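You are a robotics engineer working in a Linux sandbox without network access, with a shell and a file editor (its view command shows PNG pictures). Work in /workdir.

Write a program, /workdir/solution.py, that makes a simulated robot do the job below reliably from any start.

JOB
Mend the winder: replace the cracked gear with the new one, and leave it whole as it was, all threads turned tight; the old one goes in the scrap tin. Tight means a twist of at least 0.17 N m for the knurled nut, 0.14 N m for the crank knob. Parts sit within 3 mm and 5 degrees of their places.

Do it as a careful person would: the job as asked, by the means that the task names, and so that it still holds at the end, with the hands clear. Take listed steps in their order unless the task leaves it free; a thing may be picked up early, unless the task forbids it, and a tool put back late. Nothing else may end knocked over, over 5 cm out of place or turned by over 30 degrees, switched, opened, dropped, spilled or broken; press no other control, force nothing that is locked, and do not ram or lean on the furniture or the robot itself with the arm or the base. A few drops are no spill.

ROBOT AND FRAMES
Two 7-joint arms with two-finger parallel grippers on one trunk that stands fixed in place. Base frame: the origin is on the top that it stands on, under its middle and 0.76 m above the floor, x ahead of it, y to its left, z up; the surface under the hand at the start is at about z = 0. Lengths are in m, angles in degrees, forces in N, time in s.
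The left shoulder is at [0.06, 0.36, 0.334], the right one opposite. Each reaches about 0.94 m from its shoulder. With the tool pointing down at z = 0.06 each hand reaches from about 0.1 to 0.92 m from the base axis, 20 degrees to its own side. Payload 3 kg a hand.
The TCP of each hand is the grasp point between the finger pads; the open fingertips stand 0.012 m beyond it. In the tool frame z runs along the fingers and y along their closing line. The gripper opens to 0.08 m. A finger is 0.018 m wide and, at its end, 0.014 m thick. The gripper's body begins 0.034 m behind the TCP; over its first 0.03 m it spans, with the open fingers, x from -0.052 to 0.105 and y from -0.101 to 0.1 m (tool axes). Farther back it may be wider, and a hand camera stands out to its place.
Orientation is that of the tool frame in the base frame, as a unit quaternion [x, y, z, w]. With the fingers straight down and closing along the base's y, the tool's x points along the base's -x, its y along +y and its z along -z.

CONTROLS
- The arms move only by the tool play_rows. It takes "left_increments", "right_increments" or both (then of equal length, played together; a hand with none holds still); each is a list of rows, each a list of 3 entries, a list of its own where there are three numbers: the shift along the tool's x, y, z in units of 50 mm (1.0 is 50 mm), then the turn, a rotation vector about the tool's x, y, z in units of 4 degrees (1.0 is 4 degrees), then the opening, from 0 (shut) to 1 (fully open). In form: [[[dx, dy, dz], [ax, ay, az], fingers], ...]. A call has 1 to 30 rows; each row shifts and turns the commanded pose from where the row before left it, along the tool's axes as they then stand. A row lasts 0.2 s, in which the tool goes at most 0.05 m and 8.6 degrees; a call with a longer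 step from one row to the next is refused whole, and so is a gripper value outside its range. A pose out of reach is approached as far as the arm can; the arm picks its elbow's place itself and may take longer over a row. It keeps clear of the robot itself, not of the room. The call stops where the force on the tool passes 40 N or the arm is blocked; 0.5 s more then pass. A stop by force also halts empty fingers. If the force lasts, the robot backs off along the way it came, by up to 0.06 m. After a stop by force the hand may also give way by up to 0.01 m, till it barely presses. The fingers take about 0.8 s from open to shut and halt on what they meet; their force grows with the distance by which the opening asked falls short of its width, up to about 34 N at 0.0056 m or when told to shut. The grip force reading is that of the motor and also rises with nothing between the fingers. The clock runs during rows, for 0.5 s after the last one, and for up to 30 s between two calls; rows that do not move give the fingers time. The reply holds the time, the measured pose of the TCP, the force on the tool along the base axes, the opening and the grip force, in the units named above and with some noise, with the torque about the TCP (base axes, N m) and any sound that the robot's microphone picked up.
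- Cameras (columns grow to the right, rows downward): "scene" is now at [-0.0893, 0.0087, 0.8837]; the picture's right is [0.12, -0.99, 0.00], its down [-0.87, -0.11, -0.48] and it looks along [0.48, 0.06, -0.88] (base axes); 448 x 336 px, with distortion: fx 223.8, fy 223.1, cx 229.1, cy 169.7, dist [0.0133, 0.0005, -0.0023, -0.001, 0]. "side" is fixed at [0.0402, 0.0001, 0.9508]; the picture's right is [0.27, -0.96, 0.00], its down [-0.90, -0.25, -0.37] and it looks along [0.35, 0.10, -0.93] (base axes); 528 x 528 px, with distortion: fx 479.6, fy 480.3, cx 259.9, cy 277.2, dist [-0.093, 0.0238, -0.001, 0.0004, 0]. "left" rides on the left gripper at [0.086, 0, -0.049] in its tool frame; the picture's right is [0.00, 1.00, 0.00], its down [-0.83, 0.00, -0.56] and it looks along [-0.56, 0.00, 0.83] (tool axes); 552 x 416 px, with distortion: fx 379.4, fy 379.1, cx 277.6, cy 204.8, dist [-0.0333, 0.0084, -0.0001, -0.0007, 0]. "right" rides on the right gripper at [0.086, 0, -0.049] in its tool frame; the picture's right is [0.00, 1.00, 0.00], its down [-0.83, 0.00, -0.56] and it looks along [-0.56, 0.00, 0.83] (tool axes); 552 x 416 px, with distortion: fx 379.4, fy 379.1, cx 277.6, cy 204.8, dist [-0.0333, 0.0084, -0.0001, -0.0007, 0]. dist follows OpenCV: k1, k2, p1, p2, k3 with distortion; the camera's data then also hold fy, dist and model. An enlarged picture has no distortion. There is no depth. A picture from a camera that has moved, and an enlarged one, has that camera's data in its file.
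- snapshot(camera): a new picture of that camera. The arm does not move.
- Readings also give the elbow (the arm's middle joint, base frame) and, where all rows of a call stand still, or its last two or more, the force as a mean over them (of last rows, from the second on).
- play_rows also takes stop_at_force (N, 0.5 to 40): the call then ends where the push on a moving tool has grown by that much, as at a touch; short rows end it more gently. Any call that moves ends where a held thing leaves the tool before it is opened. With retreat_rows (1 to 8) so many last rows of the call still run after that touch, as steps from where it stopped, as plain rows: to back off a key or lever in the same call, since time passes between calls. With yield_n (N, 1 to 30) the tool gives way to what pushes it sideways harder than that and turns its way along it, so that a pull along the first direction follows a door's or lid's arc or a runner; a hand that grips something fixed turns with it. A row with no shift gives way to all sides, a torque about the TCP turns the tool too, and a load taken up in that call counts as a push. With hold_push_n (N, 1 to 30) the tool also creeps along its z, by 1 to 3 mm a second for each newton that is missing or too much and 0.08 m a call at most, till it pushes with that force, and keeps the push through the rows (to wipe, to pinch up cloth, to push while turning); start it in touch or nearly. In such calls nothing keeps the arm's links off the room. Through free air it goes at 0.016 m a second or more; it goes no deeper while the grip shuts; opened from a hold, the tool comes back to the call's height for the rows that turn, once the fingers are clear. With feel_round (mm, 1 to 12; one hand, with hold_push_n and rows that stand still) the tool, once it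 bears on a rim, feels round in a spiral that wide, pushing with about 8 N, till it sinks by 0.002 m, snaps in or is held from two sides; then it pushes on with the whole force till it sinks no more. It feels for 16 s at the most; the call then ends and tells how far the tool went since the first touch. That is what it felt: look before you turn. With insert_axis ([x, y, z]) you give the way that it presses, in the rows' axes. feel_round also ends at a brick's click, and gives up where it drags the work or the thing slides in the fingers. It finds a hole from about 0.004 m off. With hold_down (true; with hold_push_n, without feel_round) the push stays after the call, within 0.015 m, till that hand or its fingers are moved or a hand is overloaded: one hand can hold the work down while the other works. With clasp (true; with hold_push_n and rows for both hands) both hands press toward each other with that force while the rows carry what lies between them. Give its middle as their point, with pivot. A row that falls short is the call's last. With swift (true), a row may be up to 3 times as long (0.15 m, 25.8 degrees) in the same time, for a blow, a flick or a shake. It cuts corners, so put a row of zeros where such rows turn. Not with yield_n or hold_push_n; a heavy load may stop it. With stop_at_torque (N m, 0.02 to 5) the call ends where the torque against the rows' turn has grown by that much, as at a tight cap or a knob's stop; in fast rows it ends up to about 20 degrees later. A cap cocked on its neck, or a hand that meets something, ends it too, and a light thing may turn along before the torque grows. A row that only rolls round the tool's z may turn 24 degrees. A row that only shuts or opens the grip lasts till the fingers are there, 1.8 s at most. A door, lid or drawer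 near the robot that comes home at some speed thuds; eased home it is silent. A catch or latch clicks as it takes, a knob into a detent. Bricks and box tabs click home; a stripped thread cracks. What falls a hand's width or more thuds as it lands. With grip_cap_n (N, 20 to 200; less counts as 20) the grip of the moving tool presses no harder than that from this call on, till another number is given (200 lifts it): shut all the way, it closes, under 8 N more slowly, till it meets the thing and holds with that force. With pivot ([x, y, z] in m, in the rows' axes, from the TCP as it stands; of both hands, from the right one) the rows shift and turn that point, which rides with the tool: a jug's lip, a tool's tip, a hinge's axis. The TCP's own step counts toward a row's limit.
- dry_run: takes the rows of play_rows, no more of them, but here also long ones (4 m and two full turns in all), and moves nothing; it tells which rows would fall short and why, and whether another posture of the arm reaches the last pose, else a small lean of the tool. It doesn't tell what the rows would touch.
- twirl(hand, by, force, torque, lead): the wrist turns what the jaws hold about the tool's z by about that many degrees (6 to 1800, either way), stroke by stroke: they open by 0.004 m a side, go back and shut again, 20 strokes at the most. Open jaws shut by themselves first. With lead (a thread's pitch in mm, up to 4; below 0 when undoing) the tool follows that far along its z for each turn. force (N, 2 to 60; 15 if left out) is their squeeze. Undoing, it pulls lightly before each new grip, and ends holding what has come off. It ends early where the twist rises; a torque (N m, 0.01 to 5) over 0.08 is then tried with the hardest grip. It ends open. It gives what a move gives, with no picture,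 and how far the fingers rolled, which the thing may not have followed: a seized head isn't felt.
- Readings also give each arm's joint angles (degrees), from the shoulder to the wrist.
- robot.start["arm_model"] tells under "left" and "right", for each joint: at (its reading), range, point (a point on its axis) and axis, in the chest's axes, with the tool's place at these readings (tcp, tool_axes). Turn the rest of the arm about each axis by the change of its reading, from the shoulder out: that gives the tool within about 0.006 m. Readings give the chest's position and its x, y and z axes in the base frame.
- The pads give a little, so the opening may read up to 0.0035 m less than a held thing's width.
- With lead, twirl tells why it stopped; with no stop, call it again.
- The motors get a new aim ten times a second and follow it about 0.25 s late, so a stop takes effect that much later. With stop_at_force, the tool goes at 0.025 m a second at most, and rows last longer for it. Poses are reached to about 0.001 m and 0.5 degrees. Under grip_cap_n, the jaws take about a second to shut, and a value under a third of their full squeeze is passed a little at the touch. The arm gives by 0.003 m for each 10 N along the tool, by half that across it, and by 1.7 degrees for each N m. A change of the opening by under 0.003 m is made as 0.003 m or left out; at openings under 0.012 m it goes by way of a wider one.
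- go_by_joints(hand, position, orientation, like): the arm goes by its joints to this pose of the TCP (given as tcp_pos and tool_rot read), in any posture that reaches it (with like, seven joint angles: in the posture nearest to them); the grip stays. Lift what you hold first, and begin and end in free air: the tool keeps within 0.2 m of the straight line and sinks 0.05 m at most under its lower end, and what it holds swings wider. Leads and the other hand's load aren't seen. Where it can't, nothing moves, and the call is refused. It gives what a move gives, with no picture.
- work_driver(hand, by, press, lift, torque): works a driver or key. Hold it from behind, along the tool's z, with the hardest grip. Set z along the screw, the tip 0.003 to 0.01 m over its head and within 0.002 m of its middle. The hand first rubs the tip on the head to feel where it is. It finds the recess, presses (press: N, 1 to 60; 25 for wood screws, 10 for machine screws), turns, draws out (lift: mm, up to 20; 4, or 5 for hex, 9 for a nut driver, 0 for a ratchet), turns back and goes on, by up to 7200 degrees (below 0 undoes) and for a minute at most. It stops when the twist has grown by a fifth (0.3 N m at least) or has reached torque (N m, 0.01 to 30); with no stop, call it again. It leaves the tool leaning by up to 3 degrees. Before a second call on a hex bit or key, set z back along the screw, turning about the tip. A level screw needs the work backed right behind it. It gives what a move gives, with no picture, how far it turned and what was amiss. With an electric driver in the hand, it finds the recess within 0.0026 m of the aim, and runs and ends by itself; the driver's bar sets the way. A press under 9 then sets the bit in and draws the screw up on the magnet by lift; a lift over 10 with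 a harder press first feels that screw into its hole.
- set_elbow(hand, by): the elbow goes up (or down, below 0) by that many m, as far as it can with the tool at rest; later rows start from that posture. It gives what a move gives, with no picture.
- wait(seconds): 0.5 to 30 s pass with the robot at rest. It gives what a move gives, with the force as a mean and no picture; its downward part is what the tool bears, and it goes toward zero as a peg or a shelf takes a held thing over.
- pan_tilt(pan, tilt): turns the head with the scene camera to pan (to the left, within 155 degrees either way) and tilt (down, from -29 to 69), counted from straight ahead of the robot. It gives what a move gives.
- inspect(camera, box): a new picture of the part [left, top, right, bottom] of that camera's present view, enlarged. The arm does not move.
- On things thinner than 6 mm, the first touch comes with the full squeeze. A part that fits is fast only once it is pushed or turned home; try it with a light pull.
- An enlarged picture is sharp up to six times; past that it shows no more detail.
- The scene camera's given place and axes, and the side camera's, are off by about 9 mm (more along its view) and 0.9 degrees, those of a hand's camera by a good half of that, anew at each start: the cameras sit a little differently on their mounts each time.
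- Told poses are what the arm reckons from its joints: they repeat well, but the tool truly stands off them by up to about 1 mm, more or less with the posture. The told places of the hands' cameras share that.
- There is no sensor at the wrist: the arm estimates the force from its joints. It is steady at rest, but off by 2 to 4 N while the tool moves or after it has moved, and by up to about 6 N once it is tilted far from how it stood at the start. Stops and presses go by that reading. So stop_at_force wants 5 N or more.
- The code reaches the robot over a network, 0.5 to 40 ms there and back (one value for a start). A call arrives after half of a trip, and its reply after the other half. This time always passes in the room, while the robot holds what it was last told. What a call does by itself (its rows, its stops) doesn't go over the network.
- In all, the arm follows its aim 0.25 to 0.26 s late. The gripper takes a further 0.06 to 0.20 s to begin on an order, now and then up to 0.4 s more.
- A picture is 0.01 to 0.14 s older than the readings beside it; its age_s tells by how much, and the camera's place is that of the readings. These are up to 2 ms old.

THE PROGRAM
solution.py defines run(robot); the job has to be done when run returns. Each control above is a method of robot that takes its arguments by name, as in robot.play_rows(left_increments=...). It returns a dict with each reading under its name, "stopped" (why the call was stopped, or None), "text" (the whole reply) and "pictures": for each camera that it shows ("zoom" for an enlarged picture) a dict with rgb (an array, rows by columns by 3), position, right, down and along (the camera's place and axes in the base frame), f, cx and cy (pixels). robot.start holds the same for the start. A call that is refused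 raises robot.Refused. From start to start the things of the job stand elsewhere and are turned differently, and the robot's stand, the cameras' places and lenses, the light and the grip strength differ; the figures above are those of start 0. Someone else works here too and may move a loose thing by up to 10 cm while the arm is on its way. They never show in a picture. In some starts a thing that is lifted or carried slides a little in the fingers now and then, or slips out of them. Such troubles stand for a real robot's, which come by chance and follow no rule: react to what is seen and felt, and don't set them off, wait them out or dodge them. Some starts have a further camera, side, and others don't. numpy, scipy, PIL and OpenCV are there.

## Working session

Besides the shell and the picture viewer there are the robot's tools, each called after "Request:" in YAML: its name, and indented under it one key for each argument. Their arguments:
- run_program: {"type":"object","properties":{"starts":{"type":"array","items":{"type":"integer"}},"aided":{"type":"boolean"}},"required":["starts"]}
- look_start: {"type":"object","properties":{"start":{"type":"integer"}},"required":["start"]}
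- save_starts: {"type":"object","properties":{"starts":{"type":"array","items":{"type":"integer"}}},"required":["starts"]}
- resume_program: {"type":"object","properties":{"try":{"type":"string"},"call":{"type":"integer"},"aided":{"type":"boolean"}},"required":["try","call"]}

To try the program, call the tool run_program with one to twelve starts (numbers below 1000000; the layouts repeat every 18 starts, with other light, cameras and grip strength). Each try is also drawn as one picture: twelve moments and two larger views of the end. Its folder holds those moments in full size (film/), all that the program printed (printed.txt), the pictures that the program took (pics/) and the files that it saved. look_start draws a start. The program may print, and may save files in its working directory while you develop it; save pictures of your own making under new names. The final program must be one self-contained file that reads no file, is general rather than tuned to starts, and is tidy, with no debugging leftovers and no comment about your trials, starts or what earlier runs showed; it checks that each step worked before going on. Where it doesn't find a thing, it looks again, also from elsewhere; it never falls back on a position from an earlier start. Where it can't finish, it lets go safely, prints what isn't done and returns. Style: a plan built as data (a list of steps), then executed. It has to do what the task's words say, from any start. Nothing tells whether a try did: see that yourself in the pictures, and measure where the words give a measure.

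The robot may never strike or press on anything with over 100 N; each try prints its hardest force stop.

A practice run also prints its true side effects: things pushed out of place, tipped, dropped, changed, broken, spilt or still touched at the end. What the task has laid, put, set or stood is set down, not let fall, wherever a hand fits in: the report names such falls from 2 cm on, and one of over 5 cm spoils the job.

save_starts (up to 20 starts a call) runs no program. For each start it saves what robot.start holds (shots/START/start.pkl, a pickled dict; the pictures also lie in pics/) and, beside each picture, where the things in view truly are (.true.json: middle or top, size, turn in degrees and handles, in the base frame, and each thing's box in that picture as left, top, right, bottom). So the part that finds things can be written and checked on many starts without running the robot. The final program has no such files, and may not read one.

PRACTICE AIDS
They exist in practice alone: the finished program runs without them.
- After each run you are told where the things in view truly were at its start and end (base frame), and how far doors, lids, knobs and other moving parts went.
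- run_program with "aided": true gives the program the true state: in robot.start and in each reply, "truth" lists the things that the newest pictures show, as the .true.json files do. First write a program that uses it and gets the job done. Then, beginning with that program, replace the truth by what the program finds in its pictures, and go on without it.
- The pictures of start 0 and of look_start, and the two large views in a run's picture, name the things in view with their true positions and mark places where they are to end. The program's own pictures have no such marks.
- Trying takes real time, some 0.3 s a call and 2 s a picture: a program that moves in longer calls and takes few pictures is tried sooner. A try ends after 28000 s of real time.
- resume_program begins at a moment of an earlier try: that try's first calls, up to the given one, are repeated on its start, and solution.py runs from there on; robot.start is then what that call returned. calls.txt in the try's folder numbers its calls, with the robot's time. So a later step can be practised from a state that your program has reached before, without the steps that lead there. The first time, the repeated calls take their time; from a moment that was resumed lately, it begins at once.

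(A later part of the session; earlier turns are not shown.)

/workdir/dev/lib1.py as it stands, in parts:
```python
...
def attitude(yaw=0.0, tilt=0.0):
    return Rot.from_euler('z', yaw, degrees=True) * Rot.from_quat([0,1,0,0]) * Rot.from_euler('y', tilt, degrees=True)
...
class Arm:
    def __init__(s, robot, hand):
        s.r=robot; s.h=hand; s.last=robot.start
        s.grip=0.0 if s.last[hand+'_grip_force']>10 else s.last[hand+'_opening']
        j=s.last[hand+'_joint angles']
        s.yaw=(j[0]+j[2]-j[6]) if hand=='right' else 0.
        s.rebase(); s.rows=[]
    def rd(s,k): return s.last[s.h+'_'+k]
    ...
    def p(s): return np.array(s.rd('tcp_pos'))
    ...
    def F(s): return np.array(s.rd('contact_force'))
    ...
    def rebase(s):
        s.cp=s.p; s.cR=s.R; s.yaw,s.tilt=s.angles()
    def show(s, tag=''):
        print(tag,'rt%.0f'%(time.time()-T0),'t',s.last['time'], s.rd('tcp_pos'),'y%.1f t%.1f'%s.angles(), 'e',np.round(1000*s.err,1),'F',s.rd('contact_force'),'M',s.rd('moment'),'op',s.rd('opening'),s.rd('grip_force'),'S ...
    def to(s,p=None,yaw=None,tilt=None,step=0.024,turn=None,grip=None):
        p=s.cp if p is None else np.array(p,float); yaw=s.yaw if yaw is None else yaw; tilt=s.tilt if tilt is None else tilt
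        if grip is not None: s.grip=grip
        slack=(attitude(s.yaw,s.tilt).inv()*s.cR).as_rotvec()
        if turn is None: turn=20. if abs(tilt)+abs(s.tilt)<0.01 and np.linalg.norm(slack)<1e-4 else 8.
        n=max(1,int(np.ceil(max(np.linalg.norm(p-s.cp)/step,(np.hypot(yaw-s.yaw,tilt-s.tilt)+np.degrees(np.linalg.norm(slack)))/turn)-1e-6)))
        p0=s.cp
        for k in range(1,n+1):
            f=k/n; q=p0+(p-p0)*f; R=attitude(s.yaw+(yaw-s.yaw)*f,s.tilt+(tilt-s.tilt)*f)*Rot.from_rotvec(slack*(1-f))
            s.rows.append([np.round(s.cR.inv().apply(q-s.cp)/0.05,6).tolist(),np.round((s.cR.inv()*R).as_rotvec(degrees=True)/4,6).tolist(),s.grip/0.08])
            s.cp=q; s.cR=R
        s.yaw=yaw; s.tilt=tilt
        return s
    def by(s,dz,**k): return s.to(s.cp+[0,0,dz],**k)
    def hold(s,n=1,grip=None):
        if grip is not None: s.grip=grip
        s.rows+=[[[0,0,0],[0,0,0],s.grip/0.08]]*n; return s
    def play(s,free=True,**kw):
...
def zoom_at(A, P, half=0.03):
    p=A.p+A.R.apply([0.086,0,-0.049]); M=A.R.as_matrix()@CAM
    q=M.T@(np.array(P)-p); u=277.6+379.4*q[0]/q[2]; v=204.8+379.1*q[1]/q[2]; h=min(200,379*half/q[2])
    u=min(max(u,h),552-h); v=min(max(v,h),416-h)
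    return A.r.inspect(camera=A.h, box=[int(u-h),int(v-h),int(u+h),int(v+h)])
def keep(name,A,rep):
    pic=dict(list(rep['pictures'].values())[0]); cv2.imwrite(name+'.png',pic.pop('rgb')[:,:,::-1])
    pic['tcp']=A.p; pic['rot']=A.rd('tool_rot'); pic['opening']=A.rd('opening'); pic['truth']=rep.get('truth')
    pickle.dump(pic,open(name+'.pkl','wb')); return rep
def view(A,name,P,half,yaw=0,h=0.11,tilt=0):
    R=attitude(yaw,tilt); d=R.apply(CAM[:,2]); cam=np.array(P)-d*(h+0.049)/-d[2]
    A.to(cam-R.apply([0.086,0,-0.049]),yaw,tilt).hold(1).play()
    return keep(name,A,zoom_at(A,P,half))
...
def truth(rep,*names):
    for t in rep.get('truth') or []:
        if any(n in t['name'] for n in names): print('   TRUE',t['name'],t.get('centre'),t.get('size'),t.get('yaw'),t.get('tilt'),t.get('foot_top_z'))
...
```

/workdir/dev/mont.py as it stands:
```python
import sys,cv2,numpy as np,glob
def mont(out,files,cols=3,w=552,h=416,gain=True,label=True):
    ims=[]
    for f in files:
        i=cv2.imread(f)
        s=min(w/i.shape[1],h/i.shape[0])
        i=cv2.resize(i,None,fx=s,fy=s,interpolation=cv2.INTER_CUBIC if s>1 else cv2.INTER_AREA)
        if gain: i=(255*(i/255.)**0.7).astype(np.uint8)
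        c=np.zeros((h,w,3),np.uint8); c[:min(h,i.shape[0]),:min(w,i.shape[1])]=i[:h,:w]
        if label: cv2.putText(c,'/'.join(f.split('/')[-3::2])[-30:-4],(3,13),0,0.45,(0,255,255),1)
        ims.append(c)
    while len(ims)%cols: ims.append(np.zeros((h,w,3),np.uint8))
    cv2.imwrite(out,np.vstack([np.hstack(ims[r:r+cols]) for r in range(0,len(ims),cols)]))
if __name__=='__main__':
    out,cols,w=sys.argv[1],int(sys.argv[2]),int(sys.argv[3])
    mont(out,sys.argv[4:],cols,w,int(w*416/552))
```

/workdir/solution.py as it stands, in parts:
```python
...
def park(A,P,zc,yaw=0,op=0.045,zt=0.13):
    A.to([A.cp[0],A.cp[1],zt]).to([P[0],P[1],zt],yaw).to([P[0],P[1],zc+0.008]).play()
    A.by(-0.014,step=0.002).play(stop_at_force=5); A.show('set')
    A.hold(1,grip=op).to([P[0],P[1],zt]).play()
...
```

```bash
cd /workdir; ls runs; cat runs/007_start0/printed.txt | cut -c1-200 | head -70
```

```text
002_start0
003_start0
004_start0
005_start0
006_start0
007_start0
007_start8
 rt3 t 4.8 [0.3537, 0.0597, 0.2998] y0.0 t-0.2 e [-1.3 -0.3 -0.2] F [-1.1, -0.4, 2.0] M [-0.03, -0.27, 0.15] op 0.08 0.1 
   TRUE winder base [0.355, 0.18, 0.068] [0.31, 0.115, 0.12] -90.0 0 [0.008, 0.128]
   TRUE work board [0.375, 0.18, 0.004] [0.71, 0.32, 0.008] -90.0 0 [0.0, 0.008]
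cal rt18 t 24.2 [0.2953, -0.0202, 0.2001] y-0.1 t0.1 e [ 0.3 -0.2  0.1] F [-0.1, -0.3, 1.0] M [0.06, -0.07, 0.11] op 0.08 0.1 
cone rt32 t 38.4 [0.3553, 0.2436, 0.1349] y0.2 t0.1 e [ 0.3 -0.4 -0.1] F [-1.6, 1.4, 1.0] M [-0.23, -0.24, -0.01] op 0.0354 34.0 
set rt41 t 44.8 [0.4901, 0.2104, 0.0862] y0.1 t0.0 e [0.3 0.5 5.7] F [-0.5, -0.3, 2.2] M [-0.03, -0.04, 0.09] op 0.0354 33.6 STOP
knob rt47 t 51.3 [0.3554, 0.1302, 0.0843] y0.1 t0.0 e [ 0.4  0.2 -0.2] F [-0.3, 0.1, -0.1] M [-0.17, 0.04, 0.11] op 0.0365 0.1 
pull 240 rise 0.8 rt60 t 54.6 [0.3545, 0.1295, 0.0851] y240.4 t-0.1 e [-0.5 -0.5 -3.1] F [-2.2, 4.2, -8.9] M [-0.17, -0.04, 0.08] op 0.0241 33.9 
back rt64 t 57.7 [0.3551, 0.1301, 0.0862] y-0.5 t0.1 e [0.1 0.1 1. ] F [-2.4, 1.1, 1.0] M [-0.31, -0.37, 0.02] op 0.0342 0.1 
back rt78 t 63.0 [0.3552, 0.13, 0.086] y-0.5 t0.0 e [0.2 0.  0.2] F [0.5, 0.3, 2.8] M [-0.12, -0.04, 0.07] op 0.0342 0.0 
pull 1680 rise 0.0 rt141 t 87.8 [0.355, 0.1302, 0.0885] y240.3 t0.1 e [ 0.   0.2 -3.7] F [0.4, 6.4, -4.3] M [-0.01, -0.05, 0.01] op 0.0235 33.8 
pull 1920 rise -0.2 rt158 t 94.2 [0.3548, 0.13, 0.0891] y240.3 t0.2 e [-0.2  0.  -3.7] F [0.3, 5.9, -5.0] M [-0.21, -0.05, 0.04] op 0.0235 33.5 
pull 2160 rise 0.4 rt176 t 100.7 [0.3546, 0.1297, 0.0907] y240.3 t-0.1 e [-0.4 -0.3 -2.8] F [-1.1, 0.4, -3.1] M [-0.05, -0.25, 0.12] op 0.0235 34.1 
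pull 2400 rise 3.1 rt195 t 107.5 [0.3548, 0.13, 0.0936] y239.8 t0.1 e [-0.2  0.  -0.6] F [-1.2, 0.5, 2.2] M [-0.05, -0.22, -0.11] op 0.0235 33.7 
knob off at 2400
   TRUE crank knob [0.355, 0.129, 0.135] [0.025, 0.025, 0.019] -105.0 0 [0.126, 0.145]
 rt202 t 111.5 [0.3547, 0.1294, 0.1398] y-0.0 t-0.1 e [-0.3 -0.6 -0.2] F [-1.6, 0.3, 1.9] M [-0.09, -0.15, -0.03] op 0.0235 34.2 
set rt210 t 116.7 [0.4903, 0.0099, 0.0219] y0.1 t-0.1 e [ 0.2 -0.2  5.9] F [-1.6, -1.2, 1.6] M [0.14, -0.11, 0.14] op 0.0235 34.0 STOP
   TRUE crank knob [0.49, 0.01, 0.018] [0.025, 0.025, 0.019] -105.0 0 [0.008, 0.027]
Traceback (most recent call last):
  File "solution.py", line 125, in run
    A.to(w(0,-.05,.15),90,grip=0.045).to(w(0,-.05,.085)).to(w(0,-.05,.0725),step=0.004).play(stop_at_force=8); A.show('crank')
    ~~~~~~~~~~~~~~~~~~~~~~~~~~~~~~~~~~~~~~~~~~~~~~~~~~~~~~~~~~~~~~~~~~~~~~~~~~~~~~~~~~~~~~~~^^^^^^^^^^^^^^^^^
  File "solution.py", line 51, in play
    s.last=s.r.play_rows(**{s.h+'_increments':rows[i:i+30]}, **kw)
           ~~~~~~~~~~~~~^^^^^^^^^^^^^^^^^^^^^^^^^^^^^^^^^^^^^^^^^^
Refused: row 1 steps farther than a row can; nothing moved
```

```bash
cd /workdir; tail -4 runs/007_start0/calls.txt; python3 - <<'E'
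s=open('dev/lib1.py').read()
s=s.replace("and np.linalg.norm(slack)<1e-4 else 8.","and np.linalg.norm(slack)<1e-4 and np.linalg.norm(p-s.cp)<0.001 else 8.")
s=s.replace("s.rebase(); s.rows=[]","s.rebase(); s.rows=[]; s.err=np.zeros(3)\n        if abs(s.tilt)<0.6: s.tilt=0; s.cR=attitude(s.yaw)")
open('dev/lib1.py','w').write(s)
e=open('dev/e6.py').read()
head=e[:e.index('def run')]
body=e[e.index("    A.to(w(0,-.05,.15),90,grip=0.045)"):]
open('dev/e7.py','w').write(head+'''
def arc(A,c,y1,tilt,dz=0,n=5):
    y0=A.yaw
    for k in range(1,n+1):
        y=y0+(y1-y0)*k/n
        A.to(c+[0,0,dz*k/n]-attitude(y,tilt).apply([0,0,0.007]),y,tilt,turn=25)
    return A
def run(robot):
    L=Arm(robot,'left'); A=Arm(robot,'right')
    W=np.array([0.355,0.18,0]); w=lambda u,v,z: W+[u,v,z]
'''+body+'''
    L.to([0.40,0.58,0.35],-90).to([0.40,0.58,0.16],-90,-35).play()
    A.to(w(0,0.132,.2),14.5,-12,grip=0.036).play()
    c=w(0,.132,.0638)
    A.to(c-attitude(14.5,-12).apply([0,0,0.007])+[0,0,0.03]).play()
    A.by(-0.03,step=0.005).play(stop_at_force=8); A.show('left nut')
    keep('side0',L,zoom_at(L,w(0.02,.132,.1),0.07))
    for y in (70,-40):
        arc(A,c,y,-12,n=14).play(stop_at_force=8); A.show('sweep'); keep('side%d'%y,L,zoom_at(L,w(0.02,.132,.1),0.07))
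    tot=0
    while tot<3500:
        A.hold(1,grip=0); arc(A,c,70,-12,0.0003); c=c+[0,0,0.0003]; tot+=110
        if tot>1700 or tot==110:
            z0=A.p[2]; A.by(0.003).hold(1).play(free=False,swift=True); A.show('pull %d rise %.1f'%(tot,1000*(A.p[2]-z0)))
            if A.p[2]-z0>0.002 and A.F[2]>-2: break
            A.by(-0.003)
        A.hold(1,grip=0.034); arc(A,c,-40,-12).play(swift=True)
        if tot<300: A.show('back')
    A.by(0.01,step=0.005).to(yaw=14.5).by(0.05).play(); truth(keep('nuthand2',A,zoom_at(A,A.p,0.025)),'nut'); A.show()
''')
E
cat dev/lib1.py dev/e7.py > solution.py
```

```text
64 119.7 s play_rows
65 119.7 s inspect
66 122.0 s play_rows
67 122.0 s inspect
```

Request:
resume_program:
  try: "007_start0"
  call: 67
  aided: true

```text
start 0: the program ran to its end; ended at 323 s after 81 calls; force stops 0; side effects: ww nut0 is still touched; picture: runs/008_start0/film.png
truly, at the start (base frame, m): large gear middle [0.355, 0.13, 0.047], turned -90.0 degrees; new gear middle [0.295, -0.07, 0.018], turned -90.0 degrees; bridge plate middle [0.355, 0.18, 0.051], turned -90.0 degrees; crank middle [0.355, 0.105, 0.081], turned -90.0 degrees; winding cone middle [0.355, 0.244, 0.105], turned -90.0 degrees; knurled nut middle [0.355, 0.312, 0.062], turned -90.0 degrees; knurled nut middle [0.355, 0.048, 0.062], turned -90.0 degrees; crank knob middle [0.355, 0.13, 0.08], turned -90.0 degrees; cracked gear middle [0.355, 0.201, 0.034], turned -90.0 degrees; scrap tin top [0.445, -0.095, 0.012], turned -90.0 degrees; clip jaw middle [0.838, 0.113, 0.346], turned to 1.9 degrees (shut -18.0, open 28.0); steel clip middle [0.847, 0.123, 0.338], turned -92.0 degrees; bottle cap middle [0.659, 0.555, 0.185], turned -78.0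 degrees; winder leaflet middle [0.659, 0.078, 0.133], turned -90.0 degrees; phone charger middle [0.81, -0.154, 0.126], turned -90.0 degrees; aerial cable end middle [0.831, 0.217, 0.363]
truly, at the end (base frame, m): large gear middle [0.355, 0.13, 0.047], turned -90.0 degrees; small gear middle [0.355, 0.244, 0.047], turned -90.0 degrees; new gear middle [0.295, -0.07, 0.018], turned -90.0 degrees; bridge plate middle [0.354, 0.18, 0.051], turned -90.0 degrees; crank middle [0.466, 0.075, 0.032], turned -179.0 degrees; winding cone middle [0.49, 0.21, 0.056], turned -90.0 degrees; knurled nut middle [0.356, 0.311, 0.131], turned -48.0 degrees; knurled nut middle [0.444, -0.01, 0.014], turned -103.0 degrees; crank knob middle [0.49, 0.01, 0.018], turned -105.0 degrees; cracked gear middle [0.355, 0.201, 0.034], turned -90.0 degrees; scrap tin top [0.445, -0.099, 0.012], turned -90.0 degrees; winder base middle [0.355, 0.18, 0.068], turned -90.0 degrees; handwritten list middle [0.395, 0.677, 0.0], its own corners [[0.267, 0.691, 0.0], [0.338, 0.562, 0.0], [0.522, 0.662, 0.0], [0.451, 0.792, 0.0]], 100% lying open; work board middle [0.375, 0.18, 0.004], turned -90.0 degrees; blue door tag middle [0.571, 0.694, 0.004], turned to -0.0 degrees (shut -35.0, open 35.0); bottle cap middle [0.659, 0.555, 0.185], turned -78.0 degrees
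truly, parts that move: clip jaw turns from -18 (shut) to 28 (open) degrees: 1.9 at the start, 1.9 to 1.9 on the way, 1.9 at the end; blue door tag turns from -35 (shut) to 35 (open) degrees: -0 at the start, -0 to -0 on the way, -0 at the end; door key turns from -35 (shut) to 35 (open) degrees: 0 at the start, 0 to 0 on the way, 0 at the end
474, 0.1403] y0.3 t-0.1 e [ 0.3 -0.6  0.3] F [-2.2, 0.4, 0.6] M [-0.21, -0.3, -0.03] op 0.0235 34.1 
set rt440 t 220.3 [0.4451, -0.0097, 0.0223] y-0.1 t-0.1 e [0.2 0.2 6.2] F [-0.9, 1.6, 1.4] M [-0.26, -0.12, 0.18] op 0.0235 34.1 STOP
   TRUE knurled nut [0.355, 0.311, 0.062] [0.025, 0.025, 0.012] -90.0 0 [0.056, 0.068]
   TRUE knurled nut [0.444, -0.01, 0.014] [0.025, 0.025, 0.012] -103.0 0 [0.008, 0.02]
   TRUE winder base [0.355, 0.179, 0.068] [0.31, 0.115, 0.12] -90.0 0 [0.008, 0.128]
left nut rt454 t 235.7 [0.354, 0.3115, 0.0709] y14.2 t-11.9 e [ 0.5 -0.5 -0.1] F [-1.0, 1.4, 1.2] M [-0.38, -0.22, 0.11] op 0.0357 0.0 
sweep rt457 t 239.1 [0.3547, 0.3112, 0.0708] y69.9 t-12.0 e [0.2 0.6 0.2] F [-0.6, 0.6, 0.2] M [-0.16, -0.19, -0.03] op 0.0357 0.1 
sweep rt463 t 242.4 [0.3541, 0.3123, 0.0699] y-40.2 t-11.9 e [ 0.2 -0.6 -0.7] F [-0.8, 0.9, 0.2] M [-0.21, -0.07, -0.08] op 0.0357 0.0 
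pull 110 rise 1.5 rt475 t 244.9 [0.354, 0.3104, 0.0714] y69.8 t-11.8 e [-0.5 -0.2 -2.5] F [-2.2, -2.1, -5.8] M [-0.09, -0.16, -0.06] op 0.0238 33.7 
back rt479 t 247.0 [0.3537, 0.3134, 0.0722] y-40.7 t-12.0 e [-0.2  0.5  1.3] F [0.7, 1.2, 1.8] M [-0.17, 0.13, 0.13] op 0.0336 0.0 
back rt491 t 250.4 [0.3535, 0.3128, 0.0712] y-40.2 t-12.1 e [-0.4 -0.1 -0. ] F [-0.9, 0.1, 0.4] M [-0.02, -0.19, 0.17] op 0.0342 0.1 
pull 1760 rise -0.2 rt615 t 296.8 [0.3541, 0.3109, 0.075] y69.9 t-12.0 e [-0.4  0.3 -3.4] F [-1.6, 3.8, -4.8] M [-0.02, -0.14, 0.05] op 0.0235 34.1 
pull 1870 rise 0.2 rt626 t 301.6 [0.3541, 0.3107, 0.0752] y70.3 t-12.0 e [-0.4  0.1 -3.5] F [0.7, 4.2, -2.0] M [0.0, -0.02, 0.08] op 0.0238 33.5 
pull 1980 rise 1.5 rt637 t 306.2 [0.354, 0.3106, 0.0766] y69.8 t-11.8 e [-0.5 -0.  -2.4] F [-2.1, 2.0, -4.1] M [-0.09, -0.02, 0.01] op 0.0241 34.1 
pull 2090 rise 0.3 rt650 t 310.7 [0.354, 0.3105, 0.0768] y69.9 t-11.7 e [-0.5 -0.1 -2.5] F [-4.5, -2.2, -0.5] M [-0.23, -0.12, 0.1] op 0.0235 33.9 
pull 2200 rise 0.0 rt661 t 315.3 [0.3544, 0.3112, 0.0764] y70.0 t-12.4 e [-0.1  0.6 -3.2] F [0.8, 2.1, -4.5] M [-0.07, -0.1, 0.06] op 0.0238 34.0 
pull 2310 rise 3.7 rt673 t 319.9 [0.3538, 0.3112, 0.0802] y69.9 t-12.2 e [-0.7  0.6  0.3] F [-2.3, 0.2, 0.4] M [-0.1, -0.09, 0.0] op 0.0241 34.2 
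   TRUE knurled nut [0.356, 0.311, 0.131] [0.025, 0.025, 0.012] -48.0 0 [0.125, 0.137]
   TRUE knurled nut [0.444, -0.01, 0.014] [0.025, 0.025, 0.012] -103.0 0 [0.008, 0.02]
 rt677 t 322.8 [0.354, 0.3107, 0.1392] y14.4 t-12.2 e [-0.5  0.1 -0.7] F [0.5, -0.6, 0.6] M [-0.01, 0.05, -0.02] op 0.0241 34.0
```

```bash
cd /workdir; cat runs/008_start0/printed.txt | cut -c1-180 | head -42;  tail -3 runs/008_start0/calls.txt
```

```text
crank rt216 t 128.3 [0.3548, 0.1295, 0.073] y90.2 t0.0 e [-0.2 -0.5  0.5] F [0.5, -0.6, 2.4] M [-0.04, 0.13, 0.06] op 0.0447 0.0 
shut rt221 t 129.9 [0.3549, 0.1295, 0.073] y90.2 t0.0 e [ 0.  -0.2  0.2] F [0.7, -0.6, 2.3] M [-0.01, 0.12, 0.06] op 0.0302 33.9 
lift rt225 t 132.2 [0.3544, 0.1298, 0.0981] y90.0 t-0.0 e [-0.5  0.1  0.3] F [0.4, 1.3, 0.3] M [-0.17, -0.02, 0.04] op 0.0302 33.9 
   TRUE crank [0.331, 0.129, 0.148] [0.079, 0.031, 0.048] -179.0 3 [0.121, 0.174]
   TRUE crank knob [0.49, 0.01, 0.018] [0.025, 0.025, 0.019] -105.0 0 [0.008, 0.027]
set rt235 t 139.4 [0.4904, 0.0756, 0.0241] y-0.2 t0.2 e [-0.   0.8  6. ] F [-1.3, -0.8, 1.6] M [0.02, -0.17, 0.12] op 0.0302 34.5 STOP
   TRUE crank [0.466, 0.075, 0.032] [0.079, 0.031, 0.048] -179.0 2 [0.006, 0.057]
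   TRUE crank knob [0.49, 0.01, 0.018] [0.025, 0.025, 0.019] -105.0 0 [0.008, 0.027]
   TRUE large gear [0.355, 0.13, 0.047] [0.097, 0.097, 0.045] -90.0 0 [0.024, 0.069]
open rt243 t 147.4 [0.3592, 0.0488, 0.0701] y-0.2 t0.0 e [0.2 0.8 0.1] F [-0.6, 2.1, 3.0] M [-0.25, 0.05, -0.01] op 0.036 0.1 
shut 0.004 rt248 t 148.7 [0.3593, 0.0477, 0.07] y-0.2 t0.1 e [ 0.2 -0.8 -0.1] F [0.1, 0.0, 3.5] M [-0.56, 0.12, -0.07] op 0.0241 33.9 
open rt250 t 150.2 [0.3572, 0.0482, 0.0696] y-0.2 t0.1 e [ 0.2  0.2 -0.4] F [-1.3, 0.1, 1.9] M [-0.08, -0.08, 0.05] op 0.036 0.0 
shut 0.002 rt255 t 151.5 [0.3572, 0.0481, 0.0696] y-0.2 t0.1 e [ 0.1 -0.  -0.2] F [-1.3, -1.2, 1.8] M [0.11, -0.12, 0.12] op 0.0241 34.0 
open rt257 t 153.0 [0.3551, 0.0477, 0.0698] y-0.2 t0.1 e [ 0.1 -0.3 -0.2] F [-0.6, 1.1, 1.6] M [-0.23, 0.07, 0.01] op 0.036 0.2 
shut 0 rt261 t 154.3 [0.3551, 0.0478, 0.0698] y-0.2 t0.1 e [ 0.  -0.  -0.1] F [-0.3, 1.6, 1.9] M [-0.39, 0.08, -0.02] op 0.0241 34.2 
pull 240 rise 0.8 rt277 t 158.7 [0.3543, 0.0473, 0.0706] y240.4 t0.1 e [-0.7 -0.7 -3.1] F [-3.9, 2.3, -9.4] M [-0.26, 0.0, -0.06] op 0.0241 33.6 
back rt281 t 161.8 [0.3551, 0.0481, 0.0707] y-0.5 t0.2 e [0.1 0.1 0. ] F [-0.5, -0.3, 1.9] M [-0.04, -0.06, 0.2] op 0.0342 0.1 
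back rt294 t 167.1 [0.3549, 0.0473, 0.0717] y-0.5 t-0.2 e [-0.1 -0.7  0.4] F [0.5, 1.8, 1.3] M [-0.15, -0.06, 0.01] op 0.0342 0.0 
pull 1680 rise 0.8 rt358 t 191.9 [0.3541, 0.0473, 0.074] y240.5 t-0.1 e [-0.9 -0.7 -3.7] F [-2.9, 0.0, -7.1] M [-0.02, 0.09, 0.15] op 0.0235 33.7 
pull 1920 rise 0.6 rt377 t 198.3 [0.3539, 0.0466, 0.0746] y240.3 t0.0 e [-1.1 -1.4 -3.7] F [-2.3, -1.7, -6.1] M [-0.07, 0.03, 0.06] op 0.0235 34.3 
pull 2160 rise 0.7 rt399 t 204.9 [0.3543, 0.0472, 0.0757] y240.4 t-0.1 e [-0.7 -0.8 -3.3] F [-4.2, 0.4, -7.2] M [-0.01, -0.14, 0.04] op 0.0235 33.8 
pull 2400 rise 3.5 rt422 t 211.7 [0.3544, 0.0475, 0.0797] y240.1 t-0.1 e [-0.6 -0.5  0. ] F [-3.8, -1.0, -0.7] M [-0.11, -0.23, 0.02] op 0.0235 33.9 
nut off at 2400
   TRUE knurled nut [0.355, 0.311, 0.062] [0.025, 0.025, 0.012] -90.0 0 [0.056, 0.068]
   TRUE knurled nut [0.355, 0.047, 0.132] [0.025, 0.025, 0.012] -102.0 0 [0.126, 0.138]
 rt431 t 215.7 [0.3553, 0.0474, 0.1403] y0.3 t-0.1 e [ 0.3 -0.6  0.3] F [-2.2, 0.4, 0.6] M [-0.21, -0.3, -0.03] op 0.0235 34.1 
set rt440 t 220.3 [0.4451, -0.0097, 0.0223] y-0.1 t-0.1 e [0.2 0.2 6.2] F [-0.9, 1.6, 1.4] M [-0.26, -0.12, 0.18] op 0.0235 34.1 STOP
   TRUE knurled nut [0.355, 0.311, 0.062] [0.025, 0.025, 0.012] -90.0 0 [0.056, 0.068]
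   TRUE knurled nut [0.444, -0.01, 0.014] [0.025, 0.025, 0.012] -103.0 0 [0.008, 0.02]
   TRUE winder base [0.355, 0.179, 0.068] [0.31, 0.115, 0.12] -90.0 0 [0.008, 0.128]
left nut rt454 t 235.7 [0.354, 0.3115, 0.0709] y14.2 t-11.9 e [ 0.5 -0.5 -0.1] F [-1.0, 1.4, 1.2] M [-0.38, -0.22, 0.11] op 0.0357 0.0 
sweep rt457 t 239.1 [0.3547, 0.3112, 0.0708] y69.9 t-12.0 e [0.2 0.6 0.2] F [-0.6, 0.6, 0.2] M [-0.16, -0.19, -0.03] op 0.0357 0.1 
sweep rt463 t 242.4 [0.3541, 0.3123, 0.0699] y-40.2 t-11.9 e [ 0.2 -0.6 -0.7] F [-0.8, 0.9, 0.2] M [-0.21, -0.07, -0.08] op 0.0357 0.0 
pull 110 rise 1.5 rt475 t 244.9 [0.354, 0.3104, 0.0714] y69.8 t-11.8 e [-0.5 -0.2 -2.5] F [-2.2, -2.1, -5.8] M [-0.09, -0.16, -0.06] op 0.0238 33.7 
back rt479 t 247.0 [0.3537, 0.3134, 0.0722] y-40.7 t-12.0 e [-0.2  0.5  1.3] F [0.7, 1.2, 1.8] M [-0.17, 0.13, 0.13] op 0.0336 0.0 
back rt491 t 250.4 [0.3535, 0.3128, 0.0712] y-40.2 t-12.1 e [-0.4 -0.1 -0. ] F [-0.9, 0.1, 0.4] M [-0.02, -0.19, 0.17] op 0.0342 0.1 
pull 1760 rise -0.2 rt615 t 296.8 [0.3541, 0.3109, 0.075] y69.9 t-12.0 e [-0.4  0.3 -3.4] F [-1.6, 3.8, -4.8] M [-0.02, -0.14, 0.05] op 0.0235 34.1 
pull 1870 rise 0.2 rt626 t 301.6 [0.3541, 0.3107, 0.0752] y70.3 t-12.0 e [-0.4  0.1 -3.5] F [0.7, 4.2, -2.0] M [0.0, -0.02, 0.08] op 0.0238 33.5 
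pull 1980 rise 1.5 rt637 t 306.2 [0.354, 0.3106, 0.0766] y69.8 t-11.8 e [-0.5 -0.  -2.4] F [-2.1, 2.0, -4.1] M [-0.09, -0.02, 0.01] op 0.0241 34.1 
pull 2090 rise 0.3 rt650 t 310.7 [0.354, 0.3105, 0.0768] y69.9 t-11.7 e [-0.5 -0.1 -2.5] F [-4.5, -2.2, -0.5] M [-0.23, -0.12, 0.1] op 0.0235 33.9 
pull 2200 rise 0.0 rt661 t 315.3 [0.3544, 0.3112, 0.0764] y70.0 t-12.4 e [-0.1  0.6 -3.2] F [0.8, 2.1, -4.5] M [-0.07, -0.1, 0.06] op 0.0238 34.0 
pull 2310 rise 3.7 rt673 t 319.9 [0.3538, 0.3112, 0.0802] y69.9 t-12.2 e [-0.7  0.6  0.3] F [-2.3, 0.2, 0.4] M [-0.1, -0.09, 0.0] op 0.0241 34.2 
146 319.9 s play_rows
147 322.8 s play_rows
148 322.8 s inspect
```

```bash
cd /workdir
python3 - <<'E'
e=open('/workdir/dev/e7.py').read()
head=e[:e.index('def run')]
open('/workdir/dev/e8.py','w').write(head+'''
def run(robot):
    L=Arm(robot,'left'); A=Arm(robot,'right')
    W=np.array([0.355,0.1795,0]); w=lambda u,v,z: W+[u,v,z]
    A.tilt=-12; A.cR=attitude(A.yaw,-12)
    A.to(w(0,.132,.16),0).to(w(-.05,0.05,.16)).play()
    park(A,w(-0.09,-0.185,0),0.023,op=0.036)
    A.to(tilt=0).play()
    truth(view(A,'nutpark2',w(-.09,-.185,.015),0.025),'nut')
    truth(view(A,'plate0',w(0,0,.05),0.2,0,h=0.22),'plate')
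    truth(view(A,'stud2',w(0,.132,.06),0.025,0,h=0.15),'plate')
    A.to(w(0,0,.16),90,grip=0.052).to(w(0,0,.075)).play()
    A.to(w(0,0,.0595),step=0.004).play(stop_at_force=8); A.show('plate')
    A.hold(1,grip=0).play(free=False); A.show('shut')
    A.by(0.015,step=0.002).play(stop_at_force=15); A.show('lift')
    A.by(0.03,step=0.005).play(stop_at_force=15); A.show('lift')
    truth(keep('platehand',A,robot.snapshot(camera='right')),'plate','gear')
    park(A,w(-0.105,0,0),0.0215,90,op=0.052,zt=0.11)
    A.to(w(-0.105,0,.2)).play()
    truth(view(A,'platepark',w(-.105,0,.015),0.2,0,h=0.25),'plate','gear')
    truth(view(A,'gears0',w(0,.0,.04),0.09,0,h=0.12))
    truth(view(A,'old0',w(0,.021,.04),0.04,0,h=0.11))
    truth(view(A,'old1',w(0,.021,.04),0.04,90,h=0.11))
    A.to(w(0,.021,.14),90,grip=0.032).to(w(0,.021,.065)).play()
    A.to(w(0,.021,.0495),step=0.004).play(stop_at_force=8); A.show('gear')
    A.hold(1,grip=0).play(free=False); A.show('shut')
    A.by(0.02,step=0.002).play(stop_at_force=15); A.show('lift')
    A.by(0.06).play(); truth(keep('oldhand',A,zoom_at(A,A.p-[0,0,.012],0.035)),'gear')
    park(A,w(0.09,-0.279,0),0.0375,90,op=0.032,zt=0.15)
    truth(view(A,'tin1',w(.09,-.279,.02),0.08,0),'crack')
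    truth(view(A,'pin0',w(0,.021,.035),0.04,0,h=0.11))
    truth(view(A,'pin1',w(0,.021,.035),0.04,90,h=0.11))
    truth(view(A,'new1',w(-.06,-.25,.02),0.04,90),'new')
    A.to(w(-.06,-.2495,.12),90,grip=0.032).to(w(-.06,-.2495,.05)).play()
    A.to(w(-.06,-.2495,.0335),step=0.004).play(stop_at_force=8); A.show('gear')
    A.hold(1,grip=0).play(free=False); A.show('shut')
    A.by(0.09).play(); truth(keep('newhand',A,zoom_at(A,A.p-[0,0,.012],0.035)),'new')
    A.to(w(0,.021,.125)).to(w(0,.021,.07)).hold(1).play(); A.show('over')
    A.by(-0.025,step=0.002).play(stop_at_force=6); A.show('in')
    truth(keep('newin',A,robot.snapshot(camera='right')),'gear')
''')
E
cat dev/lib1.py dev/e8.py > solution.py
```

```text
(no output)
```

Request:
resume_program:
  try: "008_start0"
  call: 148
  aided: true

```text
start 0: the program crashed; ended at 358 s after 22 calls; force stops 0; side effects: none; picture: runs/009_start0/film.png
truly, at the start (base frame, m): large gear middle [0.355, 0.13, 0.047], turned -90.0 degrees; new gear middle [0.295, -0.07, 0.018], turned -90.0 degrees; bridge plate middle [0.355, 0.18, 0.051], turned -90.0 degrees; crank middle [0.355, 0.105, 0.081], turned -90.0 degrees; winding cone middle [0.355, 0.244, 0.105], turned -90.0 degrees; knurled nut middle [0.355, 0.312, 0.062], turned -90.0 degrees; knurled nut middle [0.355, 0.048, 0.062], turned -90.0 degrees; crank knob middle [0.355, 0.13, 0.08], turned -90.0 degrees; cracked gear middle [0.355, 0.201, 0.034], turned -90.0 degrees; scrap tin top [0.445, -0.095, 0.012], turned -90.0 degrees; clip jaw middle [0.838, 0.113, 0.346], turned to 1.9 degrees (shut -18.0, open 28.0); steel clip middle [0.847, 0.123, 0.338], turned -92.0 degrees; bottle cap middle [0.659, 0.555, 0.185],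 turned -78.0 degrees; winder leaflet middle [0.659, 0.078, 0.133], turned -90.0 degrees; phone charger middle [0.81, -0.154, 0.126], turned -90.0 degrees; aerial cable end middle [0.831, 0.217, 0.363]
truly, at the end (base frame, m): large gear middle [0.355, 0.13, 0.047], turned -90.0 degrees; small gear middle [0.355, 0.244, 0.047], turned -90.0 degrees; new gear middle [0.295, -0.07, 0.018], turned -90.0 degrees; bridge plate middle [0.251, 0.18, 0.013], turned -90.0 degrees; crank middle [0.466, 0.075, 0.032], turned -180.0 degrees; winding cone middle [0.49, 0.21, 0.056], turned -90.0 degrees; knurled nut middle [0.266, -0.005, 0.014], turned -50.0 degrees; crank knob middle [0.49, 0.01, 0.018], turned -105.0 degrees; cracked gear middle [0.355, 0.201, 0.034], turned -90.0 degrees; handwritten list middle [0.395, 0.677, 0.0], its own corners [[0.267, 0.691, 0.0], [0.338, 0.562, 0.0], [0.522, 0.662, 0.0], [0.451, 0.792, 0.0]], 100% lying open; blue door tag middle [0.571, 0.694, 0.004], turned to -0.0 degrees (shut -35.0, open 35.0); bottle cap middle [0.659, 0.555, 0.185], turned -78.0 degrees; door key middle [0.587, 0.681, 0.007], turned to 0.0 degrees (shut -35.0, open 35.0); cellar key middle [0.58, 0.696, 0.001], turned to 0.0 degrees (shut -35.0, open 35.0); bead loop middle [0.609, 0.654, 0.005], turned to 0.0 degrees (shut -35.0, open 35.0); water bottle middle [0.659, 0.555, 0.094], turned -78.0 degrees
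truly, parts that move: clip jaw turns from -18 (shut) to 28 (open) degrees: 1.9 at the start, 1.9 to 1.9 on the way, 1.9 at the end; blue door tag turns from -35 (shut) to 35 (open) degrees: -0 at the start, -0 to -0 on the way, -0 at the end; door key turns from -35 (shut) to 35 (open) degrees: 0 at the start, 0 to 0 on the way, 0 at the end; cellar key turns from -35 (shut) to 35 (open) degrees: 0 at the start, 0 to 0 on the way, 0 at the end; bead loop turns from -35 (shut) to 35 (open) degrees: 0 at the start, 0 to 0 on the way, 0 at the end
.05] op 0.0357 34.1 
   TRUE large gear [0.355, 0.13, 0.047] [0.097, 0.097, 0.045] -90.0 0 [0.024, 0.069]
   TRUE small gear [0.355, 0.244, 0.047] [0.04, 0.041, 0.045] -90.0 0 [0.024, 0.069]
   TRUE new gear [0.295, -0.07, 0.018] [0.055, 0.054, 0.02] -90.0 0 [0.008, 0.029]
   TRUE bridge plate [0.355, 0.179, 0.096] [0.296, 0.036, 0.01] -90.0 0 [0.09, 0.102]
   TRUE cracked gear [0.355, 0.201, 0.034] [0.055, 0.054, 0.02] -90.0 0 [0.024, 0.045]
set rt427 t 353.4 [0.25, 0.1803, 0.0215] y90.0 t0.1 e [0.1 0.5 5.8] F [-1.8, -0.5, -2.0] M [-0.03, -0.19, 0.06] op 0.0357 33.7 STOP
SHORT rt432 t 358.3 [0.1858, 0.1797, 0.2358] y40.7 t-0.4 e [ 53.4   0.2 -29.2] F [-0.1, -0.2, 2.2] M [-0.01, 0.0, 0.08] op 0.0519 0.0 
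time: 358.3
left_tcp_pos: [0.3999, 0.58, 0.1606]
left_tool_rot: [0.673, 0.676, -0.213, 0.213]
left_contact_force: [-0.7, 2.5, 0.4]
left_moment: [-0.1, -0.29, 0.0]
left_opening: 0.08
left_grip_force: 0.1
left_joint angles: [13.2, 11.4, -56.3, 137.5, 36.4, 68.4, -158.0]
left_elbow: [0.1799, 0.4022, 0.6349]
right_tcp_pos: [0.1858, 0.1797, 0.2358]
right_tool_rot: [-0.348, 0.938, 0.001, 0.003]
right_contact_force: [-0.1, -0.2, 2.2]
right_moment: [-0.01, 0.0, 0.08]
right_opening: 0.0519
right_grip_force: 0.0
right_joint angles: [54.5, 8.3, 22.9, 124.1, -4.6, 48.2, 39.4]
right_elbow: [0.104, -0.2431, 0.636]
right hand out of reach, approached as far as the arm can: row 7 (row 7: the arm would meet the other arm; short by 0.005 m and 3.0 degrees)
right joints allow a turn about the tool's z of: [80.0, 0.0]
chest position: [-0.0, 0.0002, 0.334]
chest axes: [[1.0, 0.0, 0.0], [0.0, 1.0, 0.0], [0.0, 0.0, 1.0]]
head pan, tilt: [7.0, 61.4]
Traceback (most recent call last):
  File "solution.py", line 129, in run
    truth(view(A,'platepark',w(-.105,0,.015),0.2,0,h=0.25),'plate','gear')
          ~~~~^^^^^^^^^^^^^^^^^^^^^^^^^^^^^^^^^^^^^^^^^^^^
  File "solution.py", line 75, in view
    A.to(cam-R.apply([0.086,0,-0.049]),yaw,tilt).hold(1).play()
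    ~~~~~~~~~~~~~~~~~~~~~~~~~~~~~~~~~~~~~~~~~~~~~~~~~~~~~~~~~^^
  File "solution.py", line 60, in play
    if np.linalg.norm(s.err)>0.006 or off>2: s.show('SHORT'); print(s.last['text']); raise Short()
                                                                                     ^^^^^^^^^^^^^
<run_path>.Short
```

```bash
cd /workdir; cat runs/009_start0/printed.txt | cut -c1-180 | head -24;  tail -2 runs/009_start0/calls.txt; cd runs; python3 ../dev/mont.py ../v/a.png 4 480 007_start0/{new0,tin0,knobhand,knobpark}.png 008_start0/{crankhand,crankpark,stud0,nuthand,nutpark,stud1,side70,nuthand2}.png
```

```text
set rt397 t 330.2 [0.2652, -0.0049, 0.0223] y0.1 t-12.0 e [0.2 0.2 5.7] F [-0.7, 1.4, 0.6] M [-0.17, -0.03, 0.03] op 0.0238 33.8 STOP
   TRUE knurled nut [0.266, -0.005, 0.014] [0.025, 0.025, 0.012] -50.0 0 [0.008, 0.02]
   TRUE knurled nut [0.444, -0.01, 0.014] [0.025, 0.025, 0.012] -104.0 0 [0.008, 0.02]
   TRUE bridge plate [0.354, 0.179, 0.051] [0.296, 0.036, 0.01] -90.0 0 [0.046, 0.056]
   TRUE bridge plate [0.354, 0.179, 0.051] [0.296, 0.036, 0.01] -90.0 0 [0.046, 0.056]
plate rt408 t 344.0 [0.3547, 0.1794, 0.0593] y90.0 t-0.2 e [-0.3 -0.1 -0.2] F [0.1, -1.5, 1.8] M [0.0, 0.01, 0.05] op 0.0516 0.0 
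shut rt411 t 345.1 [0.355, 0.1794, 0.0593] y89.8 t0.1 e [ 0.2 -0.  -0.1] F [-1.0, -0.4, 0.3] M [-0.26, -0.13, -0.03] op 0.0357 34.2 
lift rt417 t 347.2 [0.3551, 0.179, 0.0731] y90.0 t-0.2 e [ 0.3 -0.4 -1.3] F [-1.0, 0.3, -1.4] M [-0.06, -0.18, -0.02] op 0.0357 34.2 
lift rt420 t 348.9 [0.355, 0.1788, 0.1044] y90.0 t-0.2 e [ 0.  -0.4  0.8] F [-0.7, 0.5, -0.8] M [-0.07, -0.02, -0.05] op 0.0357 34.1 
   TRUE large gear [0.355, 0.13, 0.047] [0.097, 0.097, 0.045] -90.0 0 [0.024, 0.069]
   TRUE small gear [0.355, 0.244, 0.047] [0.04, 0.041, 0.045] -90.0 0 [0.024, 0.069]
   TRUE new gear [0.295, -0.07, 0.018] [0.055, 0.054, 0.02] -90.0 0 [0.008, 0.029]
   TRUE bridge plate [0.355, 0.179, 0.096] [0.296, 0.036, 0.01] -90.0 0 [0.09, 0.102]
   TRUE cracked gear [0.355, 0.201, 0.034] [0.055, 0.054, 0.02] -90.0 0 [0.024, 0.045]
set rt427 t 353.4 [0.25, 0.1803, 0.0215] y90.0 t0.1 e [0.1 0.5 5.8] F [-1.8, -0.5, -2.0] M [-0.03, -0.19, 0.06] op 0.0357 33.7 STOP
SHORT rt432 t 358.3 [0.1858, 0.1797, 0.2358] y40.7 t-0.4 e [ 53.4   0.2 -29.2] F [-0.1, -0.2, 2.2] M [-0.01, 0.0, 0.08] op 0.0519 0.0 
time: 358.3
left_tcp_pos: [0.3999, 0.58, 0.1606]
left_tool_rot: [0.673, 0.676, -0.213, 0.213]
left_contact_force: [-0.7, 2.5, 0.4]
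left_moment: [-0.1, -0.29, 0.0]
left_opening: 0.08
left_grip_force: 0.1
left_joint angles: [13.2, 11.4, -56.3, 137.5, 36.4, 68.4, -158.0]
169 356.4 s play_rows
170 358.3 s play_rows
```

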